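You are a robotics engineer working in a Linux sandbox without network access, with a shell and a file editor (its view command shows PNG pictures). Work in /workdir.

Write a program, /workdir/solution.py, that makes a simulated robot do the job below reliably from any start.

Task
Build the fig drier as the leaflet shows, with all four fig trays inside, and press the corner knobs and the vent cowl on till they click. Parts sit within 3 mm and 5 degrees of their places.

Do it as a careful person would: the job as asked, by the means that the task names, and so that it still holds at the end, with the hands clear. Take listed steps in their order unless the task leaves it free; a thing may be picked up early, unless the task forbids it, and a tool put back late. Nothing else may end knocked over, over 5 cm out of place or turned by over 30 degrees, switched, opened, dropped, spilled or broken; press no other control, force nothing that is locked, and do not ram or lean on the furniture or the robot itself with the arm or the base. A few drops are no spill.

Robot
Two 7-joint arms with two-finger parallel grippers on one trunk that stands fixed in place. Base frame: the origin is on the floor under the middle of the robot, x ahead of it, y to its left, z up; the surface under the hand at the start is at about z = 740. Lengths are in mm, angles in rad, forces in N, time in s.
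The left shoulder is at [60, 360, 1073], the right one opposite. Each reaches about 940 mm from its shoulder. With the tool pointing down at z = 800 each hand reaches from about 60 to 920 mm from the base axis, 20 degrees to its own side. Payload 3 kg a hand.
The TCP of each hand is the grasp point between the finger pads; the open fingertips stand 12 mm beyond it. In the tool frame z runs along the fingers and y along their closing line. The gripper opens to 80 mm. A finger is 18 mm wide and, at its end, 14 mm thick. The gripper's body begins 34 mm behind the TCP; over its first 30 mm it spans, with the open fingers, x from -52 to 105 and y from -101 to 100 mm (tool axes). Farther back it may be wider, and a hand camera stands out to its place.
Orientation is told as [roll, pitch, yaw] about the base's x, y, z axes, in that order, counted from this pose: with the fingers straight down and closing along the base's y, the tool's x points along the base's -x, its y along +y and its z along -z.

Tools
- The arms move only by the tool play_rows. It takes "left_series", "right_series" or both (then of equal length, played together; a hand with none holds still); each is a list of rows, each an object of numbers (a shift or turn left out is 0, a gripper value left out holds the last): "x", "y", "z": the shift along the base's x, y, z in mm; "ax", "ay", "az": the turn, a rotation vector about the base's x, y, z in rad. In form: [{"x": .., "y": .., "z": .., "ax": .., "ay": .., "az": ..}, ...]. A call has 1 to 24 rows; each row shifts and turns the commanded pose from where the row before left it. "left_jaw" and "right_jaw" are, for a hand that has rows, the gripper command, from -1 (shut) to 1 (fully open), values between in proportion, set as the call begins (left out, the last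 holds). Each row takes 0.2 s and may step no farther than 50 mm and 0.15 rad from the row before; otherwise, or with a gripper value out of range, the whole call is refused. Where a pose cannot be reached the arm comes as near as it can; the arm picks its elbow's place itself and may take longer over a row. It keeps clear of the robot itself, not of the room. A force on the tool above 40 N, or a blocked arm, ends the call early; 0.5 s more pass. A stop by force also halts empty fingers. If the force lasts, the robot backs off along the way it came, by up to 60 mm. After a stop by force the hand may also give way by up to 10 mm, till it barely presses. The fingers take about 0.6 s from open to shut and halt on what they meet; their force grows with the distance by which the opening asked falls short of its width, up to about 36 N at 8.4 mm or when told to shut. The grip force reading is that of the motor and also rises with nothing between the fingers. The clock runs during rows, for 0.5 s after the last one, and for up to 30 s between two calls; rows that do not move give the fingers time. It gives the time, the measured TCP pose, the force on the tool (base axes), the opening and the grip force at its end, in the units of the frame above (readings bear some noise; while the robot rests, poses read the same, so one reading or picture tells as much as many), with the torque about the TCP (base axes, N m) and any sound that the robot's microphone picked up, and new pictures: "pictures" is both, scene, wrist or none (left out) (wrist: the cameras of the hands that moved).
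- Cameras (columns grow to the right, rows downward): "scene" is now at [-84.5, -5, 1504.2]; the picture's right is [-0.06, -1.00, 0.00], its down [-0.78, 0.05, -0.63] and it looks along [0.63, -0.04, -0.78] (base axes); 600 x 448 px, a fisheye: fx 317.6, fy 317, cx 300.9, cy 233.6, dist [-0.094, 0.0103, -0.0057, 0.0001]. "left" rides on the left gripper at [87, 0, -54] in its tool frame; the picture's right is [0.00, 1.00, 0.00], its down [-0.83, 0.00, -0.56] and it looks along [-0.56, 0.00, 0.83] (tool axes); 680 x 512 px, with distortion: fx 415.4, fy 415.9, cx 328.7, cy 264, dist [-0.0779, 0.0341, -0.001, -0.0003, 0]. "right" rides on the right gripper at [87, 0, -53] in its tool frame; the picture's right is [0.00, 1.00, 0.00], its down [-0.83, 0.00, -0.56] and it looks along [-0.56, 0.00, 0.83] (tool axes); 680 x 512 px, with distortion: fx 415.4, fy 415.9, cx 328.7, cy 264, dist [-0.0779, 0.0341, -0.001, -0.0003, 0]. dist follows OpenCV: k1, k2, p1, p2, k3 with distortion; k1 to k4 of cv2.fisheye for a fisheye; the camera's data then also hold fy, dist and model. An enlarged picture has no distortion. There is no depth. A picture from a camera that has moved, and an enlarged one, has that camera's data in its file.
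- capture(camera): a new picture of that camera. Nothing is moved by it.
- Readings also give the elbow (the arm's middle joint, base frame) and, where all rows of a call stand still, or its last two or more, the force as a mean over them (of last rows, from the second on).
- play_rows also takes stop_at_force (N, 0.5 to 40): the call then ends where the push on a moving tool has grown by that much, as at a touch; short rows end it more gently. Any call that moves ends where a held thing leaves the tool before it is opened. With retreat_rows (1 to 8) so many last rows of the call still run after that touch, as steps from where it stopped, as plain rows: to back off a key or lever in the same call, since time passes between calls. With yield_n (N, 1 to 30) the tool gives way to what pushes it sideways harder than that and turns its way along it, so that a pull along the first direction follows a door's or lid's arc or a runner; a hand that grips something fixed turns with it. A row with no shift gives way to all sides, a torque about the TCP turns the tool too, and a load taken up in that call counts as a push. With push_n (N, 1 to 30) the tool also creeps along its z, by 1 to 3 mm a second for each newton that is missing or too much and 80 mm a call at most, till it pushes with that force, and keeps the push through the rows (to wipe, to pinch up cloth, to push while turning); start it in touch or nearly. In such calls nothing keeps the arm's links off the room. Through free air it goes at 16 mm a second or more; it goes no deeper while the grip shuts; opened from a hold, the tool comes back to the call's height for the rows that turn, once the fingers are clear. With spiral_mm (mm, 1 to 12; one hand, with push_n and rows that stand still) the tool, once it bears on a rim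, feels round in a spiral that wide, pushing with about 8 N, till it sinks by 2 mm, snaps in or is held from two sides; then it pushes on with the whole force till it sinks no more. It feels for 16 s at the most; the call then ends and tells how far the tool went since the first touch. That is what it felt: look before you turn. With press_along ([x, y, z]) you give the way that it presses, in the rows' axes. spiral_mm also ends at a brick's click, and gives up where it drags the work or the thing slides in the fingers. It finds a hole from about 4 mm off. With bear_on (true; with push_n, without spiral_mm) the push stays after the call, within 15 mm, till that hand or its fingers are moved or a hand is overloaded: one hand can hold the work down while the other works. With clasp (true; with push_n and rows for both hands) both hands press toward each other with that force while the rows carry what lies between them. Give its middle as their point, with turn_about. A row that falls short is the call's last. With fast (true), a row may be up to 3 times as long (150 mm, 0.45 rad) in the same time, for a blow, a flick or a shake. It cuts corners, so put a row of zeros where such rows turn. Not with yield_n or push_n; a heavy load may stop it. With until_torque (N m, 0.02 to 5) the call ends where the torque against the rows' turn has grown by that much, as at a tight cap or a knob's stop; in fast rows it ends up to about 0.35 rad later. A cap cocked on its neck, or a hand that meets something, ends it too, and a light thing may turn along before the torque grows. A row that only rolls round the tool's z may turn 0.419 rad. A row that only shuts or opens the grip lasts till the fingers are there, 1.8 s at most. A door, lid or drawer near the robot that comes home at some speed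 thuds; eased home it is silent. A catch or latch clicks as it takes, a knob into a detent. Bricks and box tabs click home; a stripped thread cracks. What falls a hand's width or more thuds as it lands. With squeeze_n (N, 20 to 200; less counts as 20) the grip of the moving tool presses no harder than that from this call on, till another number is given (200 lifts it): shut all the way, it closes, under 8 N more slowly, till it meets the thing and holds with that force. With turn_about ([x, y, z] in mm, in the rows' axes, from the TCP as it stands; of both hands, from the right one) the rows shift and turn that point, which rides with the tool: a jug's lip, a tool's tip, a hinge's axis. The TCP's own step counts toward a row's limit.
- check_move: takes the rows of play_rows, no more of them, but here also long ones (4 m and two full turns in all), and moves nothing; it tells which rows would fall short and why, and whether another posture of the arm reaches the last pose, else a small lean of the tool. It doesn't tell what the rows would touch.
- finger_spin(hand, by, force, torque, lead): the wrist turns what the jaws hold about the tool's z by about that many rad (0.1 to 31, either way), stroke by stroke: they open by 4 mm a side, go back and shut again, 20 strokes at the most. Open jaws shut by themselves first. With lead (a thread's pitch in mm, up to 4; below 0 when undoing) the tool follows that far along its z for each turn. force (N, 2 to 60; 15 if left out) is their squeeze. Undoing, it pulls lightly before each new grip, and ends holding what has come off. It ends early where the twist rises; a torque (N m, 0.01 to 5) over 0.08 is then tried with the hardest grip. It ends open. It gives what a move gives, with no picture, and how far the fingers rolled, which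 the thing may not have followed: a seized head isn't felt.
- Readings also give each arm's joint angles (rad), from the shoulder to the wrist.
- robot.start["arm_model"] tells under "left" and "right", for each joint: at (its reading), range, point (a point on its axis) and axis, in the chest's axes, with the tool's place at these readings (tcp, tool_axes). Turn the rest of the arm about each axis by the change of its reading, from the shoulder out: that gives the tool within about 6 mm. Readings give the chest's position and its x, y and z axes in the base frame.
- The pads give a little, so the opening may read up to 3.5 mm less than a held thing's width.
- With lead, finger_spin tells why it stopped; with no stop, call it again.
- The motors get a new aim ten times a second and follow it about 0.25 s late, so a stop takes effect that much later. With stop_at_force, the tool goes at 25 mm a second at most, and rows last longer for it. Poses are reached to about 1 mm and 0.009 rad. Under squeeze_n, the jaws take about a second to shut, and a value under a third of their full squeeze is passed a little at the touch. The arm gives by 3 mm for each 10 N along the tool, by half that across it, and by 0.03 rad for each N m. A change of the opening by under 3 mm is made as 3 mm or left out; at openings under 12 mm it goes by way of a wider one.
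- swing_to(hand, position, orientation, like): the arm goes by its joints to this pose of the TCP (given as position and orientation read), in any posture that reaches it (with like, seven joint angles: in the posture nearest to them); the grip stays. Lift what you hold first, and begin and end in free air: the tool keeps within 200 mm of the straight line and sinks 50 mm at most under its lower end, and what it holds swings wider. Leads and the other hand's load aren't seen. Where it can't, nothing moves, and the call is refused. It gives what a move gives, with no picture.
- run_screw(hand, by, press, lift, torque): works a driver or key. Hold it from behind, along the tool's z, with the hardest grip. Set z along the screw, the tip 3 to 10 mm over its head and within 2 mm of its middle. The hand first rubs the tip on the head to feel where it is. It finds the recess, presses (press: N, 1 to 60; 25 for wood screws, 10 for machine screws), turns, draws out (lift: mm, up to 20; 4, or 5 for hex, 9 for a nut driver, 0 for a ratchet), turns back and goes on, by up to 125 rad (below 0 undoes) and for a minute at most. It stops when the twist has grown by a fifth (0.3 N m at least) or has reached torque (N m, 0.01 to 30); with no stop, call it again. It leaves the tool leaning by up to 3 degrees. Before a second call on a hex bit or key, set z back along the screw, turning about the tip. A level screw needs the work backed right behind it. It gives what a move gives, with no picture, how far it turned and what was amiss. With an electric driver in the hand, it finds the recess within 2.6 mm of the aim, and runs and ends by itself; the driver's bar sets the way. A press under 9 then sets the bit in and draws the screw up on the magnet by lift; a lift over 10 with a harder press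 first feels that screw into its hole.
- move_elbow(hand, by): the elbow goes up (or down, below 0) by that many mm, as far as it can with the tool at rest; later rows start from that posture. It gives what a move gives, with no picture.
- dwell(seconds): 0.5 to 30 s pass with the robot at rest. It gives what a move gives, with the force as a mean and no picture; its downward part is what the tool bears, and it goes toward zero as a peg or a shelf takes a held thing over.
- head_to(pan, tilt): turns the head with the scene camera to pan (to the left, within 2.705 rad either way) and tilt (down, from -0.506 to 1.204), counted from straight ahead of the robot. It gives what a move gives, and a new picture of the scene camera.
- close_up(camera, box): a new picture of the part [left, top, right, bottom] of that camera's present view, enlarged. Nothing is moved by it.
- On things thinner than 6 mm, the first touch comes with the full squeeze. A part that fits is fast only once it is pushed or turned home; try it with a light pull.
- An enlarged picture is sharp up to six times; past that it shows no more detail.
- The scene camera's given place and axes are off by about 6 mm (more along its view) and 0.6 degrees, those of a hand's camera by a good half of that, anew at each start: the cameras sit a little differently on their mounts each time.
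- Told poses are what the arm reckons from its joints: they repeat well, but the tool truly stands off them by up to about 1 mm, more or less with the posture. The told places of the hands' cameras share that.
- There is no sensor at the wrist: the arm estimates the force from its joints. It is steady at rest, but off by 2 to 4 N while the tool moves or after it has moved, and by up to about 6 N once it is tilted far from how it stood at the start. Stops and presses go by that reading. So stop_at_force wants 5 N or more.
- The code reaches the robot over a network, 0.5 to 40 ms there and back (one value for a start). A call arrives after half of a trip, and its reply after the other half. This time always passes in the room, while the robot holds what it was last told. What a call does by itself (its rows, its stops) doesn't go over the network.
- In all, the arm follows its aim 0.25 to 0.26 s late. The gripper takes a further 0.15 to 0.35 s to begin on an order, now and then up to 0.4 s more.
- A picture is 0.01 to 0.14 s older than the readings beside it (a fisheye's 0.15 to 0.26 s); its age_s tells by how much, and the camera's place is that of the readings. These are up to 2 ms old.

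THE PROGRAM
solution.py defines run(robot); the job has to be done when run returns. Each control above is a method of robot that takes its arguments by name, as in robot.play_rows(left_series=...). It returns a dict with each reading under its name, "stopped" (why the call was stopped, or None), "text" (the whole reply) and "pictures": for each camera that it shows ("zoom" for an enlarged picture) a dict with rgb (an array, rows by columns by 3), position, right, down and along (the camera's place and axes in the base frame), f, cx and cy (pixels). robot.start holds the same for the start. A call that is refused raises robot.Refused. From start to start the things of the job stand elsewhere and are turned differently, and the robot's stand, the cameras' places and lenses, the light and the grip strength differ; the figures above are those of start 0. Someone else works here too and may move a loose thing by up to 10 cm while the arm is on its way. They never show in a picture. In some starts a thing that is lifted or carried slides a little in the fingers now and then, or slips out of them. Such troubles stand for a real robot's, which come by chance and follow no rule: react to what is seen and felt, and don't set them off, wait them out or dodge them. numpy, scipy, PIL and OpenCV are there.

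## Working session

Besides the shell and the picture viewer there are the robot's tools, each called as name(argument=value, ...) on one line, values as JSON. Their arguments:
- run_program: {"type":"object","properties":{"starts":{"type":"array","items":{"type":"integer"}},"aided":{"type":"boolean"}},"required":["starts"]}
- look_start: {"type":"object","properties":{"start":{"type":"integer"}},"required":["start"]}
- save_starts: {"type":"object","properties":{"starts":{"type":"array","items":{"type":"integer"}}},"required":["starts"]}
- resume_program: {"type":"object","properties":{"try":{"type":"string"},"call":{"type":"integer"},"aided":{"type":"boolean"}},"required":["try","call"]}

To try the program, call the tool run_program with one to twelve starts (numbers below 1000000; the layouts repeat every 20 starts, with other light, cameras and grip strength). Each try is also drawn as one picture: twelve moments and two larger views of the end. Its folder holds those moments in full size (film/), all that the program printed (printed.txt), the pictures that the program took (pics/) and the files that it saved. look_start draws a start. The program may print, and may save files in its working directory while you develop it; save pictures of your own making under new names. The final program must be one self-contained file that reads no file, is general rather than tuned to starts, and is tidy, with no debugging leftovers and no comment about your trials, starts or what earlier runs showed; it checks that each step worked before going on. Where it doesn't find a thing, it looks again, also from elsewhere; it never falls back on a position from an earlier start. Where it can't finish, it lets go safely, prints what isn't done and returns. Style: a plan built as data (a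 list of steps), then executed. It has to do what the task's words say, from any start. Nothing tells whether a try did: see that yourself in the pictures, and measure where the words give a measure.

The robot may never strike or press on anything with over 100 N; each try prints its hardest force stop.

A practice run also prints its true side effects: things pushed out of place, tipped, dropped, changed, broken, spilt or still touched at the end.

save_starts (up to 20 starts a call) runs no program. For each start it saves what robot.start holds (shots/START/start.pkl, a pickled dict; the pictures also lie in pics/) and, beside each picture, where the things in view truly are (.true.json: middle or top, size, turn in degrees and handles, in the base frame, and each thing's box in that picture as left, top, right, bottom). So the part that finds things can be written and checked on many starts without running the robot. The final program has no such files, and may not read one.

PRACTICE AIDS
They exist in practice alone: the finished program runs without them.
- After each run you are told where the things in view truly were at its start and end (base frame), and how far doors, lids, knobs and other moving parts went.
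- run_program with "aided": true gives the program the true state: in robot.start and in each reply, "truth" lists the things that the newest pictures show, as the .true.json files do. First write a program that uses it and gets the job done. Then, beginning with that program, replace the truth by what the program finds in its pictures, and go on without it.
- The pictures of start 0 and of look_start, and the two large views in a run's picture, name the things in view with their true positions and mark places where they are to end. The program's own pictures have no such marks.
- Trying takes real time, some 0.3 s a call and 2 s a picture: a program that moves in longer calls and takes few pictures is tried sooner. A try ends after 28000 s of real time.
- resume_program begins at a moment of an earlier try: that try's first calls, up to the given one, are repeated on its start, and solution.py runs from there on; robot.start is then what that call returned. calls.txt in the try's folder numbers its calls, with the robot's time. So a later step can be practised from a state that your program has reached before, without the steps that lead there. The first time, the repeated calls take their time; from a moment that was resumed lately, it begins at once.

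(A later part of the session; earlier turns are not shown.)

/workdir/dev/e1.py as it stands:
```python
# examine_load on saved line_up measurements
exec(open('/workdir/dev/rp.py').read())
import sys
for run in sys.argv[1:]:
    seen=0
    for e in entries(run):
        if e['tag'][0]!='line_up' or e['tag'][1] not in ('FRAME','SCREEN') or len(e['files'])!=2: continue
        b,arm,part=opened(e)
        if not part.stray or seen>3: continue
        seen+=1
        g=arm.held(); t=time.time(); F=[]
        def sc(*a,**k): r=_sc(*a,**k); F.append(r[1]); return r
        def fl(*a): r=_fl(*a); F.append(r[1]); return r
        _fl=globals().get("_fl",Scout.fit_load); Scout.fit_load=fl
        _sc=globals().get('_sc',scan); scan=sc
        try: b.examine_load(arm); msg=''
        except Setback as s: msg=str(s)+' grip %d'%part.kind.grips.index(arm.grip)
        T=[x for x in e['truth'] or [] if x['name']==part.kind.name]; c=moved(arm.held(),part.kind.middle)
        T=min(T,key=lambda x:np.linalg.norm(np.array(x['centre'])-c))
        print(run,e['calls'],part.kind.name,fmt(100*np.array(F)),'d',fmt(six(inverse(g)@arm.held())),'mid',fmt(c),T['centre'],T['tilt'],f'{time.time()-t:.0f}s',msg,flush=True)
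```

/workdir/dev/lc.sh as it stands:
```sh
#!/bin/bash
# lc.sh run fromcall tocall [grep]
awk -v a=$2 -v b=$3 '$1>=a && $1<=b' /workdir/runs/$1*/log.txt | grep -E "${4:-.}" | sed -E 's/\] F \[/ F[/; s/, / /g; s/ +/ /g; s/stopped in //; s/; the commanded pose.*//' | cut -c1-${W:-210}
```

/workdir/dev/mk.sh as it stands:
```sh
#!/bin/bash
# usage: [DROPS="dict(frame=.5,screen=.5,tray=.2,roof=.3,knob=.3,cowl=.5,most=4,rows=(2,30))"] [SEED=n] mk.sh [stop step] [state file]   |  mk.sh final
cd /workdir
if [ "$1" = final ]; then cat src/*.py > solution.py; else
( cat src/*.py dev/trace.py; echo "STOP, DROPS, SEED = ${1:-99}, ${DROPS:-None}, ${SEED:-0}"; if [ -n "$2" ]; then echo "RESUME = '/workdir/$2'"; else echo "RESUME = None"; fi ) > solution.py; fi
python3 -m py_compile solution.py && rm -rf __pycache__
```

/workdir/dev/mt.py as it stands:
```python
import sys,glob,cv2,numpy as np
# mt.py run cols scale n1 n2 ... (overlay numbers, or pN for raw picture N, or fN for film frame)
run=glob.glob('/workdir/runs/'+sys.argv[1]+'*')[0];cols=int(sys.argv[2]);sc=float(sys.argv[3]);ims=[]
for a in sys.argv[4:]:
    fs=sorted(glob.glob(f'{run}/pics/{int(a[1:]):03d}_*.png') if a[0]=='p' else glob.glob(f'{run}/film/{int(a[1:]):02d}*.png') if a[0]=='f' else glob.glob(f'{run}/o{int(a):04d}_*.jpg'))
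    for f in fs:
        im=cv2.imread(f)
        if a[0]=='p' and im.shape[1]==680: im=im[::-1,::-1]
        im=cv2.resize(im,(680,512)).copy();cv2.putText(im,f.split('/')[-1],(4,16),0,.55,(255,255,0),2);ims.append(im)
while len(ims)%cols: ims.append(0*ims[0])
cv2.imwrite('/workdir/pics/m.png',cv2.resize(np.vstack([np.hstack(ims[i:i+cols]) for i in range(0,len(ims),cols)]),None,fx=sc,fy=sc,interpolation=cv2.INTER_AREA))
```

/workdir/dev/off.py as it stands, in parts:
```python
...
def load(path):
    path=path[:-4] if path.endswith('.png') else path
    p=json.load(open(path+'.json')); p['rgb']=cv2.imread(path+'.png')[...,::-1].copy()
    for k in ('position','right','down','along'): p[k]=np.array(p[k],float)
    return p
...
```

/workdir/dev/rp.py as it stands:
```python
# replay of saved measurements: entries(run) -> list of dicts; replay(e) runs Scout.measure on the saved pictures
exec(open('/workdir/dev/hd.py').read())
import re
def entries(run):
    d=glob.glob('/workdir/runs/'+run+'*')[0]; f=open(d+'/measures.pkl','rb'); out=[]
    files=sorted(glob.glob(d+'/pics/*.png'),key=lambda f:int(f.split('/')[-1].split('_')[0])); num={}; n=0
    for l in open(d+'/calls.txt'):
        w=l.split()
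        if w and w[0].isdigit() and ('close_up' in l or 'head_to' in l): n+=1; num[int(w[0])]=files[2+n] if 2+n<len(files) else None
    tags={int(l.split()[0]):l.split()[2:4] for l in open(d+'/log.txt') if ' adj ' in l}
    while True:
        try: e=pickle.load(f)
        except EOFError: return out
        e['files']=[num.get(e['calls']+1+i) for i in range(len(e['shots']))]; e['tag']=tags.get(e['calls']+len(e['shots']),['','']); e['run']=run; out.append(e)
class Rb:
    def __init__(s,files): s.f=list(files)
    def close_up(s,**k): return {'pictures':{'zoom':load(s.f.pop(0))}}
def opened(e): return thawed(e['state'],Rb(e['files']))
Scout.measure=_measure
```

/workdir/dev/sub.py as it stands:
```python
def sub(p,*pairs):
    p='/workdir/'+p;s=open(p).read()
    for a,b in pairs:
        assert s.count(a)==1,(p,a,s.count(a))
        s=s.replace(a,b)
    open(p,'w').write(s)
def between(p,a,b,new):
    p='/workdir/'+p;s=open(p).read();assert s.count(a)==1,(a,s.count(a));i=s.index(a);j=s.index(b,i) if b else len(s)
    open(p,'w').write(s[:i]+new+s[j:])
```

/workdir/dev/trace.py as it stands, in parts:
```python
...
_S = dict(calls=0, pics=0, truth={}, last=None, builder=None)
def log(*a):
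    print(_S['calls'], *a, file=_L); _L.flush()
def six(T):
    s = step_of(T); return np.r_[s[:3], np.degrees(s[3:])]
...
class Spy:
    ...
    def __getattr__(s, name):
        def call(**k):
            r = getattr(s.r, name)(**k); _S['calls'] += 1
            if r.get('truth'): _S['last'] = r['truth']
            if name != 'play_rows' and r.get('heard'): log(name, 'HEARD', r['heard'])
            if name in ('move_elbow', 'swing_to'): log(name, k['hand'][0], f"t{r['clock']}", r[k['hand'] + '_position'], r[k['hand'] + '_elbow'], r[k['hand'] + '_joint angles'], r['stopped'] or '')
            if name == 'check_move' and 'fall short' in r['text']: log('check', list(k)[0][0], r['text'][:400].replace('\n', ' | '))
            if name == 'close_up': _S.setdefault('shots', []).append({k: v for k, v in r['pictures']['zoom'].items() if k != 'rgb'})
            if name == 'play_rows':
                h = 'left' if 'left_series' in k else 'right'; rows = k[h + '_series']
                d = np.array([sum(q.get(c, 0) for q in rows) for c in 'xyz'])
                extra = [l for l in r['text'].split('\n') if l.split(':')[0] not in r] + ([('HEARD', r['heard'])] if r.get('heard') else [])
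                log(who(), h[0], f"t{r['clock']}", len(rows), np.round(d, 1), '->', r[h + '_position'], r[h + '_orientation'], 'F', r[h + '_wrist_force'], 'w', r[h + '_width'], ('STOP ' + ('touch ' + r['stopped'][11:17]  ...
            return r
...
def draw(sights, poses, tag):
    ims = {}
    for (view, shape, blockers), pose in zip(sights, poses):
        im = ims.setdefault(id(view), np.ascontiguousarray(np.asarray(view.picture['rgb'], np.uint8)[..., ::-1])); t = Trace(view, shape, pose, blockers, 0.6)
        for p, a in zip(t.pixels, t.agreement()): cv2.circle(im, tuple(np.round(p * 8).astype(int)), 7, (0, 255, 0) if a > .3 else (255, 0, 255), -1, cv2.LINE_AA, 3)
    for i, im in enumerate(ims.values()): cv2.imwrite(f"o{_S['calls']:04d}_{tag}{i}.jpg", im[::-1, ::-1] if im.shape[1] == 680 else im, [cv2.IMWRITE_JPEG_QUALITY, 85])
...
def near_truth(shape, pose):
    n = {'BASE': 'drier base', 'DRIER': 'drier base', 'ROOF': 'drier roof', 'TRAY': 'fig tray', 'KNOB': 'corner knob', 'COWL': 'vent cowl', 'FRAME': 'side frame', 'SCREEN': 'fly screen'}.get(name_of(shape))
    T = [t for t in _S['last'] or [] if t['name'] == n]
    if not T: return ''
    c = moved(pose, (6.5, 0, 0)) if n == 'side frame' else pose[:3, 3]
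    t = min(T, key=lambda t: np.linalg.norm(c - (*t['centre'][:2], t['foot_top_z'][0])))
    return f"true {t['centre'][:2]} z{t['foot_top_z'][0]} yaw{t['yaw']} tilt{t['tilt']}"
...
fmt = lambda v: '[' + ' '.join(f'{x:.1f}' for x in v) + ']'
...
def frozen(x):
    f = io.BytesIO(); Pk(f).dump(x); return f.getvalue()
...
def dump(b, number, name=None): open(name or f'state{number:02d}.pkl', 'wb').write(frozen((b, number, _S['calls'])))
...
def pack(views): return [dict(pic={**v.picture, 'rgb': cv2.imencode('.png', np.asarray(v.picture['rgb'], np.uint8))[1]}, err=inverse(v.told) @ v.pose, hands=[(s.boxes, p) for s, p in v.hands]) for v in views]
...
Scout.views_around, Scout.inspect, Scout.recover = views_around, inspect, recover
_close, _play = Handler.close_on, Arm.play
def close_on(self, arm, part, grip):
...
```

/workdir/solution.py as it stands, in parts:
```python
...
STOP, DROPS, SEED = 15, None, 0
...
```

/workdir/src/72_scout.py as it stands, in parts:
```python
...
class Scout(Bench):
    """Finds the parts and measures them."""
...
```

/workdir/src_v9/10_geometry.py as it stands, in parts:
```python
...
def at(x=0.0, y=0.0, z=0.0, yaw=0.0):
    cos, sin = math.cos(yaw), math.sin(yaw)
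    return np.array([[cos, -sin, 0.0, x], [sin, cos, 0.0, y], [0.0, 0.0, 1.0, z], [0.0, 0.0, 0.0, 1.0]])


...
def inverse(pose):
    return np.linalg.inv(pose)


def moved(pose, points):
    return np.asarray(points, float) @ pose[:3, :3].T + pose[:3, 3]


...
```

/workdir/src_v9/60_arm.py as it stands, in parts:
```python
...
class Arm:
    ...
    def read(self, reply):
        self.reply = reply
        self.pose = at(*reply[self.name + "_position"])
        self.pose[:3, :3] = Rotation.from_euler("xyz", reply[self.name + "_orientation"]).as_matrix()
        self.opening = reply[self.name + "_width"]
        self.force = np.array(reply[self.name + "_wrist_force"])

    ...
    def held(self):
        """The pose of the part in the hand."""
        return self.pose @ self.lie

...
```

```bash
cd /workdir && for r in 050 051; do W=190 dev/lc.sh $r 0 9999 '!!!|grip|adj|STOP|=====' | head -40; done
```

```text
445 ===== 14 slide the front screen down 0s
449 grip right fly screen 65 tilt 0.06
460 adj fit_load SCREEN n1 q 0.84 0.38 [-0.4 -0.3 -0.4 -0.1 -0.5 0.4] at [603.3 213.8 923.4 10.0 60.9 149.3] rel [-0.0 0.0 0.0 -0.0 -0.0 0.0] true [617.0 255.0] z881.0 yaw70.0 tilt46
462 grip left fly screen 0 tilt 0.76
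471 adj fit_load SCREEN n1 q 0.65 [-3.4 -1.3 8.6 4.2 3.0 0.2] at [590.2 206.7 947.4 20.3 60.9 145.3] true [622.0 252.0] z881.0 yaw66.0 tilt46
476 adj fit_load SCREEN n1 q 0.55 0.28 [-1.0 2.1 1.9 -1.8 0.5 0.5] at [650.3 103.3 942.9 -0.9 1.9 90.7] rel [0.0 0.0 0.0 -0.0 0.0 0.0] true [662.0 101.0] z926.0 yaw121.0 tilt93
478 adj line_up SCREEN n3 q 0.80 0.48 0.73 0.47 [0.7 0.1 0.2 0.2 -0.1 0.0] [1.0 0.6 0.1 -0.8 0.6 0.4] at [670.4 114.5 933.8 -3.5 -8.4 88.6] rel [19.3 75.5 193.2 -3.6 -8.1 88.1] true [662.0 1
481 adj line_up SCREEN n3 q 0.67 0.40 0.69 0.65 [-0.3 -0.1 0.9 0.0 0.0 -0.1] [0.1 -1.7 -1.1 -7.6 5.0 1.5] at [641.6 83.2 919.5 -2.3 9.5 91.7] rel [-10.0 44.1 178.4 -2.3 9.5 91.3] true [655.0
485 adj line_up SCREEN n3 q 0.72 0.55 0.69 0.60 [0.2 0.4 1.3 0.1 0.0 -0.0] [-0.6 0.7 2.5 -1.5 0.4 0.7] at [652.1 101.4 920.9 -1.1 1.5 90.8] rel [0.4 61.9 179.3 -1.2 1.6 90.5] true [661.0 105
490 adj engage SCREEN n3 q 0.83 0.55 0.58 0.54 [1.7 0.8 1.6 0.2 -0.0 -0.0] [1.1 0.8 1.3 -2.0 0.8 0.5] at [651.9 102.3 896.1 -1.0 1.9 90.9] rel [-1.5 62.2 154.1 -1.2 2.1 90.6] true [660.0 107
495 adj line_up SCREEN n3 q 0.77 0.66 0.58 0.37 [0.1 -0.8 1.4 0.2 0.2 -0.0] [-1.3 -0.5 2.8 -1.2 -0.5 -1.2] at [654.3 102.8 921.0 -1.0 0.4 89.2] rel [0.0 63.0 179.3 -1.2 0.4 89.0] true [663.0
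505 adj engage SCREEN n4 q 0.39 0.71 0.52 0.48 [2.4 -1.4 0.8 -0.1 0.1 0.2] [3.4 1.2 4.0 -0.5 -9.5 1.9] at [679.9 106.0 900.8 -8.1 -7.4 91.1] rel [23.2 66.0 160.0 -8.2 -7.5 90.6] true [675.0 
511 adj line_up SCREEN n4 q 0.35 0.76 0.44 0.58 [-3.0 1.7 4.4 0.2 -0.3 0.1] [0.1 0.2 -2.5 0.8 -0.1 0.3] at [650.7 106.6 917.1 0.1 -1.4 90.1] rel [4.9 73.0 172.4 0.2 -1.0 90.0] true [657.0 10
515 adj line_up SCREEN n4 q 0.43 0.75 0.44 0.52 [0.1 1.6 2.7 0.4 -0.5 0.4] [-0.3 -0.6 0.8 -0.1 -0.1 -0.8] at [647.6 97.3 924.0 -0.4 -0.0 89.3] rel [2.0 64.8 180.7 -0.4 0.7 89.1] true [655.0 
524 adj engage SCREEN n4 q 0.55 0.59 0.54 0.57 [2.4 1.5 0.0 -0.1 -0.6 -0.1] [-2.1 0.0 3.5 -0.1 0.3 -0.3] at [645.4 98.0 898.5 -0.3 -0.2 90.3] rel [-1.5 59.0 158.6 0.3 0.2 90.1] true [654.0 1
530 adj line_up SCREEN n4 q 0.49 0.79 0.53 0.54 [-1.0 0.6 0.2 -0.2 -0.3 0.2] [0.6 0.1 -0.3 0.3 0.3 0.1] at [649.0 105.3 917.6 0.2 -0.2 90.3] rel [2.6 66.2 177.5 0.5 -0.1 90.0] true [658.0 10
539 adj engage SCREEN n4 q 0.49 0.70 0.54 0.30 [-0.4 1.4 0.1 -0.0 1.1 -0.1] [6.6 0.7 0.7 0.1 -9.0 0.9] at [671.8 105.8 893.2 -7.8 -7.1 90.1] rel [18.0 66.5 153.5 -8.6 -8.1 89.9] true [668.0 
545 adj line_up SCREEN n3 q 0.52 0.71 0.58 0.62 [0.8 1.2 0.7 -0.0 0.0 0.2] [8.6 0.3 4.3 0.7 -4.7 0.2] at [673.5 104.5 923.0 -3.1 -4.2 89.7] rel [22.9 65.3 182.3 -3.1 -4.2 89.5] true [661.0 1
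548 adj line_up SCREEN n3 q 0.54 0.73 0.57 0.56 [0.0 0.5 1.3 0.0 -0.2 0.2] [-1.2 -0.3 0.4 0.6 -0.3 -0.8] at [652.1 104.6 919.1 0.1 -0.6 89.4] rel [2.2 65.1 177.7 0.2 -0.5 89.0] true [645.0 1
556 adj engage SCREEN n3 q 0.37 0.87 0.42 0.56 [0.2 -0.1 2.6 0.6 -0.4 0.3] [2.8 -0.8 -3.9 0.2 -0.0 -0.5] at [651.0 107.5 888.9 -0.1 -0.2 89.7] rel [5.1 74.5 145.4 -0.3 0.6 89.3] true [643.0 
562 adj line_up SCREEN n4 q 0.44 0.59 0.39 0.48 [-0.4 -0.2 0.6 -0.0 -0.3 -0.0] [-3.8 -1.5 6.4 -1.2 0.7 -0.8] at [645.6 98.9 925.7 -0.7 1.4 90.0] rel [0.2 66.9 185.0 -0.5 1.7 89.8] true [641.
570 adj engage SCREEN n4 q 0.40 0.50 0.44 0.56 [1.3 3.3 -0.3 0.3 -0.3 -0.1] [-2.1 -0.1 3.3 0.6 -0.4 -0.5] at [645.7 97.5 897.2 -0.5 -0.9 89.5] rel [-2.9 59.4 157.1 -0.4 -0.4 89.0] true [640.
572 !!! slide the front screen down: the fly screen does not go in
576 adj line_up SCREEN n4 q 0.54 0.77 0.42 0.63 [3.8 2.3 2.0 0.2 -0.4 -0.2] [3.6 3.1 -5.2 4.0 -1.5 2.2] at [652.8 115.6 921.6 2.4 -5.3 90.0] rel [2.5 75.9 179.2 2.5 -4.8 89.4] true [643.0 11
580 adj line_up SCREEN n2 q 0.58 0.78 0.39 0.63 [0.1 -0.4 1.5 0.1 -0.3 -0.2] [-0.9 0.7 -0.1 0.2 -0.3 0.0] at [651.1 105.7 920.5 -0.0 -0.5 90.6] rel [-0.2 65.3 178.7 0.1 -0.2 90.1] true [643.
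583 engage<stand_in l t953.6 24 [ 1.7 -14.2 -9.1] -> [640.0 116.2 1030.1] [-0.091 0.398 -0.021 F[1.4 2.3 -1.2] w 7.3 STOP touch row 24 
586 adj engage SCREEN n2 q 0.35 0.82 0.42 0.62 [0.9 -3.0 1.3 -0.4 0.2 0.3] [0.8 -0.3 3.3 -0.5 0.0 0.6] at [654.6 107.5 905.0 -4.0 3.3 91.2] rel [-11.6 59.1 164.0 -3.8 2.9 90.4] true [644.0 1
592 adj line_up SCREEN n3 q 0.43 0.78 0.43 0.76 [0.2 -2.4 0.5 -0.3 -0.2 -0.0] [1.9 -0.5 -2.7 -1.4 0.7 -0.6] at [669.3 111.5 914.9 -0.8 1.9 90.7] rel [1.5 64.0 174.7 -0.4 1.7 90.2] true [661.
597 engage<stand_in l t975.4 24 [ 1.7 -14.3 -8.8] -> [652.9 130.2 1030.0] [-0.11 0.356 -0.035 F[-0.4 -0.7 2.1] w 7.3 STOP touch row 21 
600 adj engage SCREEN n3 q 0.53 0.75 0.42 0.78 [0.3 -1.8 0.7 0.1 -0.3 -0.2] [1.5 -0.3 1.9 -1.0 -7.3 -1.0] at [690.0 112.0 907.8 -14.0 -0.6 90.0] rel [39.5 72.4 166.7 -13.9 -0.3 89.5] true [6
607 adj line_up SCREEN n2 q 0.55 0.77 0.39 0.76 [-0.5 -1.7 0.2 -0.0 -0.2 -0.2] [-4.7 0.1 0.9 0.5 0.1 0.2] at [650.9 113.1 925.4 1.1 0.3 90.2] rel [0.6 74.1 185.1 1.3 0.5 89.7] true [644.0 11
617 adj engage SCREEN n4 q 0.53 0.66 0.36 0.36 [-0.3 -0.4 -1.5 0.1 0.2 -0.4] [-2.9 -1.7 12.6 -1.6 5.1 -2.0] at [645.6 100.2 903.8 2.2 5.5 89.7] rel [-6.2 62.0 165.0 2.0 5.5 89.7] true [620.0
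617 !!! slide the front screen down: the fly screen is not seen at the drier
621 adj fit_load SCREEN n1 q 0.49 0.22 [-0.9 -0.2 2.8 -1.8 0.8 0.8] at [644.5 104.4 916.9 -1.2 1.2 91.1] rel [0.0 0.0 0.0 -0.0 -0.0 0.0] true [611.0 111.0] z882.0 yaw-8.0 tilt69
621 !!! slide the front screen down: the fly screen lies otherwise in the hand than it seemed to
628 adj fit_load SCREEN n1 q 0.68 0.30 [0.3 1.4 -4.8 -0.7 -0.0 1.1] at [639.9 -312.4 855.0 11.1 -66.3 -145.6] rel [0.0 0.0 0.0 -0.0 0.0 0.0] true [613.0 -251.0] z798.0 yaw110.0 tilt139
630 grip right fly screen 64 tilt 0.71
639 !!! slide the front screen down: the fingers missed the fly screen
646 adj fit_load SCREEN n1 q 0.67 0.64 [-0.7 -0.6 -0.2 -0.0 -0.3 -0.4] at [637.3 -309.6 858.9 12.8 -67.2 -147.0] rel [-0.0 -0.0 -0.0 0.0 0.0 0.0] true [615.0 -251.0] z799.0 yaw111.0 tilt139
646 !!! slide the front screen down: the fly screen lies otherwise in the hand than it seemed to
735 ===== 14 slide the front screen down 0s
740 grip right fly screen 292 pinch tilt 1.01
753 adj fit_load SCREEN n1 q 0.56 0.56 [6.5 0.7 -1.4 -0.2 0.8 -0.0] at [683.0 -120.2 927.5 37.4 -75.1 -31.1] rel [0.0 -0.0 0.0 0.0 -0.0 -0.0] true [616.0 -130.0] z869.0 yaw90.0 tilt82
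755 grip left fly screen 64 tilt 0.79
765 adj fit_load SCREEN n1 q 0.98 [0.1 0.7 -0.7 0.0 -0.2 -0.3] at [683.3 -120.4 926.5 37.5 -75.3 -31.0] true [616.0 -130.0] z871.0 yaw90.0 tilt83
771 adj fit_load SCREEN n1 q 0.59 0.53 [0.3 1.0 1.3 -0.3 -0.3 -0.2] at [636.8 308.2 897.0 44.7 -8.4 -19.2] rel [-0.0 0.0 -0.0 -0.0 -0.0 0.0] true [621.0 261.0] z842.0 yaw70.0 tilt45
773 grip right fly screen 1 tilt 0.79
780 adj fit_load SCREEN n1 q 0.94 [-0.5 1.1 -4.1 -0.0 0.3 0.2] at [637.0 311.2 893.6 44.6 -8.4 -19.5] true [619.0 261.0] z842.0 yaw69.0 tilt45
784 adj fit_load SCREEN n1 q 0.81 0.52 [0.6 0.3 2.6 -0.1 0.0 0.3] at [570.9 6.0 941.4 -0.3 0.3 3.2] rel [0.0 -0.0 0.0 -0.0 0.0 0.0] true [572.0 6.0] z942.0 yaw93.0 tilt1
786 adj line_up SCREEN n1 q 0.64 0.83 0.73 0.74 [1.2 -0.4 -1.2 -0.1 -0.0 0.4] [-0.1 -0.2 -0.6 -0.2 0.0 -0.3] at [571.6 5.8 940.8 -0.3 0.1 2.9] rel [-3.5 65.6 203.8 -0.1 0.4 -90.2] true [573.
792 adj engage SCREEN n1 q 0.64 0.86 0.75 0.68 [-0.2 0.2 -0.8 -0.1 -0.2 0.1] [0.1 0.4 0.0 -0.2 0.0 0.2] at [570.2 9.0 887.7 0.1 -0.6 3.5] rel [0.6 66.5 150.4 -0.5 -0.3 -89.7] true [571.0 8.0
799 adj stand_in SCREEN n1 q 0.73 0.82 0.74 0.72 [-0.8 -0.1 -0.1 -0.1 -0.2 0.0] [0.6 1.2 -0.4 0.2 -0.3 -0.0] at [570.7 9.3 755.6 0.4 -0.4 3.2] rel [1.2 66.5 17.6 -0.1 -0.4 -90.0] true [571.0
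799 ===== 15 set the roof on the pegs 134s
```

```bash
cd /workdir && W=200 dev/lc.sh 050 455 480 | head -40; python3 dev/mt.py 050 3 0.75 460 471 476 478
```

```text
455 cross<withdraw l t726.8 12 [-159.4 328.9 -163.1] -> [331.1 619.7 1049.8] [-0.002 0.002 -0.002 F[-0.9 0.7 -1.8] w 80.1 
457 cross<hand_over r t731.4 20 [-119.5 231.3 65.8] -> [593.2 188.5 1006.4] [-0.002 -0.789 1.224 F[1.9 -0.8 -0.5] w 7.0 
458 cross<hand_over l t735.3 16 [ 246.5 -210. 51.2] -> [577.5 410.1 1100.6] [0.0 0.78 1.222 F[1.0 1.2 -2.2] w 80.1 
460 adj fit_load SCREEN n1 q 0.84 0.38 [-0.4 -0.3 -0.4 -0.1 -0.5 0.4] at [603.3 213.8 923.4 10.0 60.9 149.3] rel [-0.0 0.0 0.0 -0.0 -0.0 0.0] true [617.0 255.0] z881.0 yaw70.0 tilt46
461 hand_over<pass_on l t741.3 10 [ 71.4 -96.3 -40. ] -> [648.2 313.9 1060.7] [0.046 0.756 1.218 F[-0.2 1.6 -0.2] w 80.1 
462 set_jaws<hand_over l t742.9 2 [0. 0. 0.] -> [648.2 313.8 1060.7] [0.047 0.756 1.218 F[-0.2 1.5 -0.1] w 30.4 
462 grip left fly screen 0 tilt 0.76
463 settle<close_on l t743.8 1 [-1.8 -5.7 -6.6] -> [646.2 308.2 1053.6] [0.051 0.758 1.218 F[0.6 1.2 -1.8] w 30.4 
464 feel<close_on l t745.7 7 [ -7.3 -16.3 -18.9] -> [639.1 291.2 1035.1] [0.051 0.758 1.218 F[1.6 0.2 -1.8] w 30.4 
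465 set_jaws<grasp l t747.1 2 [0. 0. 0.] -> [638.4 292.6 1034.7] [0.045 0.757 1.211 F[-2.7 0.6 -1.6] w 7.3 
466 set_jaws<let_go r t749.2 2 [0. 0. 0.] -> [596.3 186.8 1006.6] [0.026 -0.787 1.18 F[1.9 -0.2 -0.3] w 33.8 
467 hand_over<pass_on r t751.4 8 [-27. -73.1 77.6] -> [566.1 115.9 1084.5] [-0.002 -0.785 1.216 F[1.3 -0.8 0.3] w 33.8 
468 cross<withdraw r t756.4 22 [-236.1 -735.9 -34.5] -> [330.7 -619.0 1051.5] [0.014 -0.003 0.007 F[-1.3 2.0 0.3] w 33.8 
469 move_elbow r t757.5 [331.0 -618.6 1051.1] [-125.0 -485.1 1310.9] [-2.852 0.883 2.203 2.58 -0.7 1.276 -0.18] 
470 swing_to r t762.9 [331.0 -618.9 1051.3] [-26.0 -333.0 1387.0] [-0.52 -0.524 -0.234 2.628 -0.127 1.035 -0.661] 
471 adj fit_load SCREEN n1 q 0.65 [-3.4 -1.3 8.6 4.2 3.0 0.2] at [590.2 206.7 947.4 20.3 60.9 145.3] true [622.0 252.0] z881.0 yaw66.0 tilt46
472 cross<withdraw r t766.3 14 [159.6 406.5 162.4] -> [490.2 -211.2 1213.4] [-0.004 -0.445 1.0 F[0.2 0.0 -0.6] w 33.8 
473 cross<travel l t770.6 15 [ 18.3 -186.4 40.6] -> [657.6 106.5 1075.7] [-0.08 -0.051 0.012 F[-1.5 -0.1 -0.1] w 7.3 
474 cross<travel l t771.4 1 [-0.9 -0.3 -2.9] -> [656.6 105.8 1072.6] [-0.072 -0.052 0.004 F[-1.6 -1.2 0.5] w 7.3 
476 adj fit_load SCREEN n1 q 0.55 0.28 [-1.0 2.1 1.9 -1.8 0.5 0.5] at [650.3 103.3 942.9 -0.9 1.9 90.7] rel [0.0 0.0 0.0 -0.0 0.0 0.0] true [662.0 101.0] z926.0 yaw121.0 tilt93
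478 adj line_up SCREEN n3 q 0.80 0.48 0.73 0.47 [0.7 0.1 0.2 0.2 -0.1 0.0] [1.0 0.6 0.1 -0.8 0.6 0.4] at [670.4 114.5 933.8 -3.5 -8.4 88.6] rel [19.3 75.5 193.2 -3.6 -8.1 88.1] true [662.0 101.0] z926
479 travel<line_up l t778.9 2 [ 1.1 -3.2 -14.6] -> [656.9 102.4 1058.2] [-0.122 0.074 0.033 F[-0.6 1.3 0.7] w 7.3 
```

View /workdir/pics/m.png

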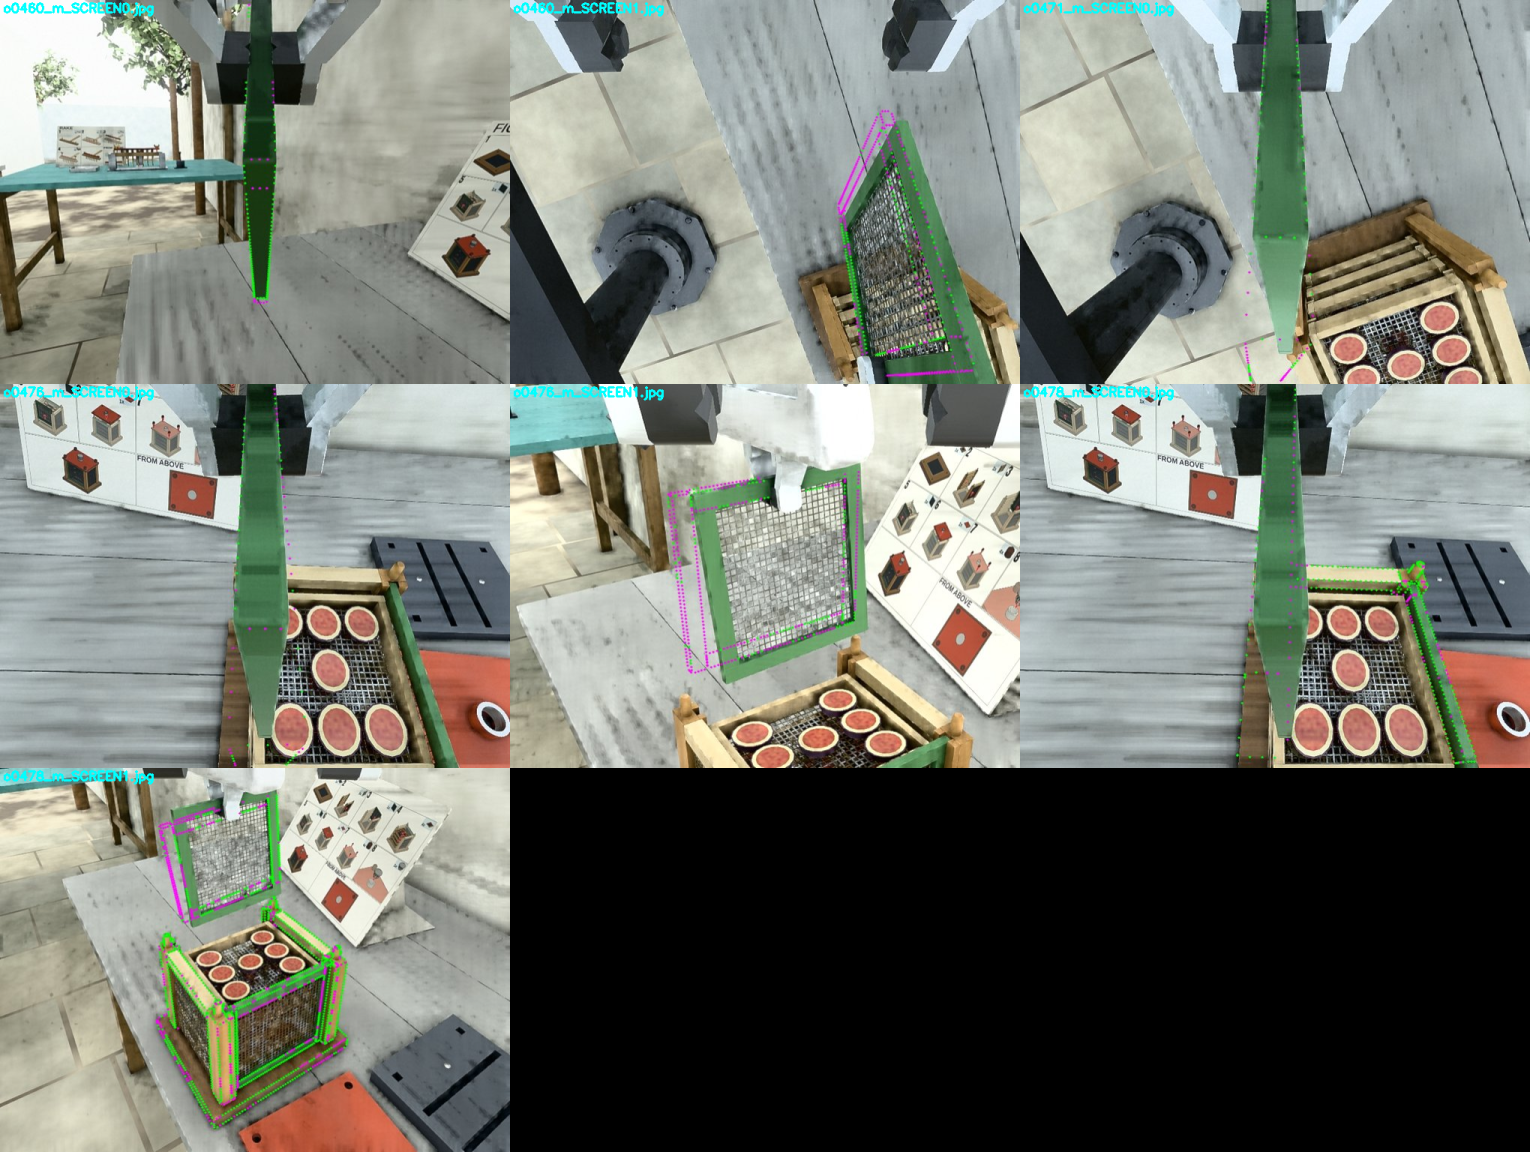

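```bash
cd /workdir && sed -i 's/if not part.stray or seen>3: continue/if not (part.stray or ALL) or seen>5: continue/; s/^import sys/import sys; ALL=os.environ.get("ALL")/' dev/e1.py && head -12 runs/050_start78/calls.txt | cut -c1-100; ls runs/050_start78/pics | head -12; ls runs/050_start78/pics | wc -l; grep -c close_up runs/050_start78/calls.txt
```

```text
1 3.2 s play_rows
2 6.7 s play_rows
3 7.9 s head_to
4 7.9 s close_up
5 8.0 s close_up
6 8.0 s close_up
7 20.4 s play_rows
8 20.4 s close_up
9 22.5 s play_rows
10 22.5 s close_up
11 25.1 s play_rows
12 25.1 s close_up
496_zoom.json
496_zoom.png
506_zoom.json
506_zoom.png
507_zoom.json
507_zoom.png
518_zoom.json
518_zoom.png
523_zoom.json
523_zoom.png
524_zoom.json
524_zoom.png
196
226
```

```bash
cd /workdir && python3 - <<'E'
exec(open('dev/sub.py').read())
sub('dev/trace.py',("_close, _play =","""_examine, _look = Scout.examine_load, Arm.look
def look(self, points):
    v = _look(self, points); _S['looked'] = (_S.get('looked', []) + [v])[-2:]; return v
def examine_load(self, arm):
    st = frozen((self, arm.load)); g = arm.held(); k = arm.load.kind; _S['fits'] = F = []
    try: _examine(self, arm)
    finally:
        _S['fits'] = None
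        pickle.dump(dict(state=st, views=pack(_S['looked']), truth=_S['last']), open(f"exam{_S['calls']:04d}.pkl", 'wb'))
        log('  examine', k.name, fmt([100 * r[1] for r in F]), 'd', fmt(six(inverse(g) @ arm.held())), 'mid', fmt(moved(arm.held(), k.middle)), near_truth(k.shape, at(*moved(arm.held(), k.middle))))
        draw([(v, k.shape, ()) for v in _S['looked']], [arm.held()] * 2, 'exam')
Scout.examine_load, Arm.look = examine_load, look
_close, _play ="""),
("""            r = getattr(s.r, name)(**k); _S['calls'] += 1
""","""            if _S['calls'] >= LIMIT: raise SystemError('limit')
            r = getattr(s.r, name)(**k); _S['calls'] += 1
"""))
sub('dev/mk.sh',('STOP, DROPS, SEED = ${1:-99}, ${DROPS:-None}, ${SEED:-0}','STOP, DROPS, SEED, LIMIT = ${1:-99}, ${DROPS:-None}, ${SEED:-0}, ${LIMIT:-99999}'))
E
LIMIT=480 dev/mk.sh 15 runs/048_start78/found0445.pkl
```

```text
(no output)
```

resume_program(try="048_start78", call=445, aided=true)

```text
start 78: the program ran to its end; ended at 776 s after 35 calls; force stops 0; side effects: drier back is still touched; picture: runs/052_start78/film.png
truly, at the start (base frame, mm): drier base middle [793.0, 50.0, 749.0], turned 180.0 degrees; side frame middle [835.0, -136.0, 835.0], turned 90.0 degrees; side frame middle [835.0, -284.0, 835.0], turned -90.0 degrees; fly screen middle [835.0, -180.0, 815.0], turned 0.0 degrees; fly screen middle [835.0, -230.0, 815.0], turned 0.0 degrees; fig tray middle [600.0, 162.0, 749.0], turned -93.0 degrees; fig tray middle [637.0, 476.0, 749.0], turned 56.0 degrees; fig tray middle [835.0, 301.0, 749.0], turned -107.0 degrees; fig tray middle [824.0, 532.0, 749.0], turned -78.0 degrees; drier roof middle [640.0, -178.0, 752.0], turned -94.0 degrees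; corner knob middle [565.0, -454.0, 750.0], turned 121.0 degrees; corner knob middle [631.0, -364.0, 750.0], turned -103.0 degrees; corner knob middle [884.0, -407.0, 750.0], turned -34.0 degrees; corner knob middle [626.0, -312.0, 750.0], turned 180.0 degrees; vent cowl middle [669.0, -435.0, 758.0], turned 109.0 degrees
truly, at the end (base frame, mm): drier base middle [650.0, 39.0, 749.0], turned -180.0 degrees; side frame middle [573.0, 39.0, 831.0], turned -180.0 degrees; side frame middle [728.0, 40.0, 831.0], turned 0.0 degrees; fly screen middle [645.0, 103.0, 981.0], turned -40.0 degrees; fly screen middle [651.0, -28.0, 828.0], turned 1.0 degrees; fig tray middle [651.0, 40.0, 783.0], turned 1.0 degrees; fig tray middle [651.0, 40.0, 847.0], turned 0.0 degrees; fig tray middle [651.0, 40.0, 815.0], turned -179.0 degrees; fig tray middle [650.0, 39.0, 879.0], turned -180.0 degrees; drier roof middle [640.0, -178.0, 752.0], turned -94.0 degrees; vent cowl middle [669.0, -435.0, 758.0], turned 109.0 degrees
 2100, in line_up
    offset = (self.measure(arm, arm.load) - start)[:3, 3]
              ~~~~~~~~~~~~^^^^^^^^^^^^^^^
  File "solution.py", line 2412, in measure
    out = _measure(self, arm, part); return out
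  File "solution.py", line 1415, in measure
    far = watcher.look(np.vstack([surroundings(shape, self.base.pose, 0), surroundings(kind.shape, guess, 0)]))
  File "solution.py", line 2437, in look
    v = _look(self, points); _S['looked'] = (_S.get('looked', []) + [v])[-2:]; return v
  File "solution.py", line 1104, in look
    picture = self.robot.close_up(camera=self.name, box=self.lens.box_around(points))["pictures"]["zoom"]
              ~~~~~~~~~~~~~~~~~~~^^^^^^^^^^^^^^^^^^^^^^^^^^^^^^^^^^^^^^^^^^^^^^^^^^^^
  File "solution.py", line 2334, in call
    if _S['calls'] >= LIMIT: raise SystemError('limit')
                             ^^^^^^^^^^^^^^^^^^^^^^^^^^
SystemError: limit
```

```bash
cd /workdir && W=230 dev/lc.sh 052 0 9999 '!!!|grip|adj|exam' | head -20
```

```text
449 grip right fly screen 65 tilt 0.06
461 adj fit_load SCREEN n1 q 0.81 0.43 [1.3 -0.9 0.5 -0.1 -0.7 0.5] at [604.2 215.5 925.0 10.4 60.9 149.3] rel [-0.0 -0.0 -0.0 0.0 -0.0 -0.0] true [619.0 256.0] z881.0 yaw69.0 tilt45
461 examine fly screen [60.1 61.6 50.9] d [-2.2 20.8 12.4 -0.4 0.2 -0.1] mid [619.4 254.4 996.6] true [619.0 256.0] z881.0 yaw69.0 tilt45
463 grip left fly screen 0 tilt 0.78
472 adj fit_load SCREEN n1 q 0.65 [1.8 -0.2 2.5 -2.1 -4.6 -0.1] at [611.8 216.8 939.8 6.9 55.8 152.0] true [619.0 256.0] z881.0 yaw69.0 tilt45
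476 adj fit_load SCREEN n1 q 0.77 0.23 [-2.4 1.0 0.4 0.9 -1.6 1.0] at [654.2 109.4 942.6 -0.1 -2.1 91.3] rel [0.0 -0.0 0.0 -0.0 0.0 -0.0] true [653.0 109.0] z919.0 yaw-31.0 tilt85
476 examine fly screen [39.8 62.1 64.0] d [9.5 -3.7 -3.4 4.9 -2.9 1.3] mid [662.7 111.8 1008.0] true [653.0 109.0] z919.0 yaw-31.0 tilt85
478 adj line_up SCREEN n1 q 0.68 0.68 0.70 0.71 [-0.1 -0.1 0.7 0.1 -0.0 -0.1] [-0.5 -0.4 0.9 -0.1 -0.0 -0.4] at [656.0 114.6 939.3 6.4 1.8 91.3] rel [5.2 75.5 198.4 6.3 1.8 90.9] true [653.0 110.0] z919.0 yaw-31.0 tilt85
480 !!! 2100 in line_up
```

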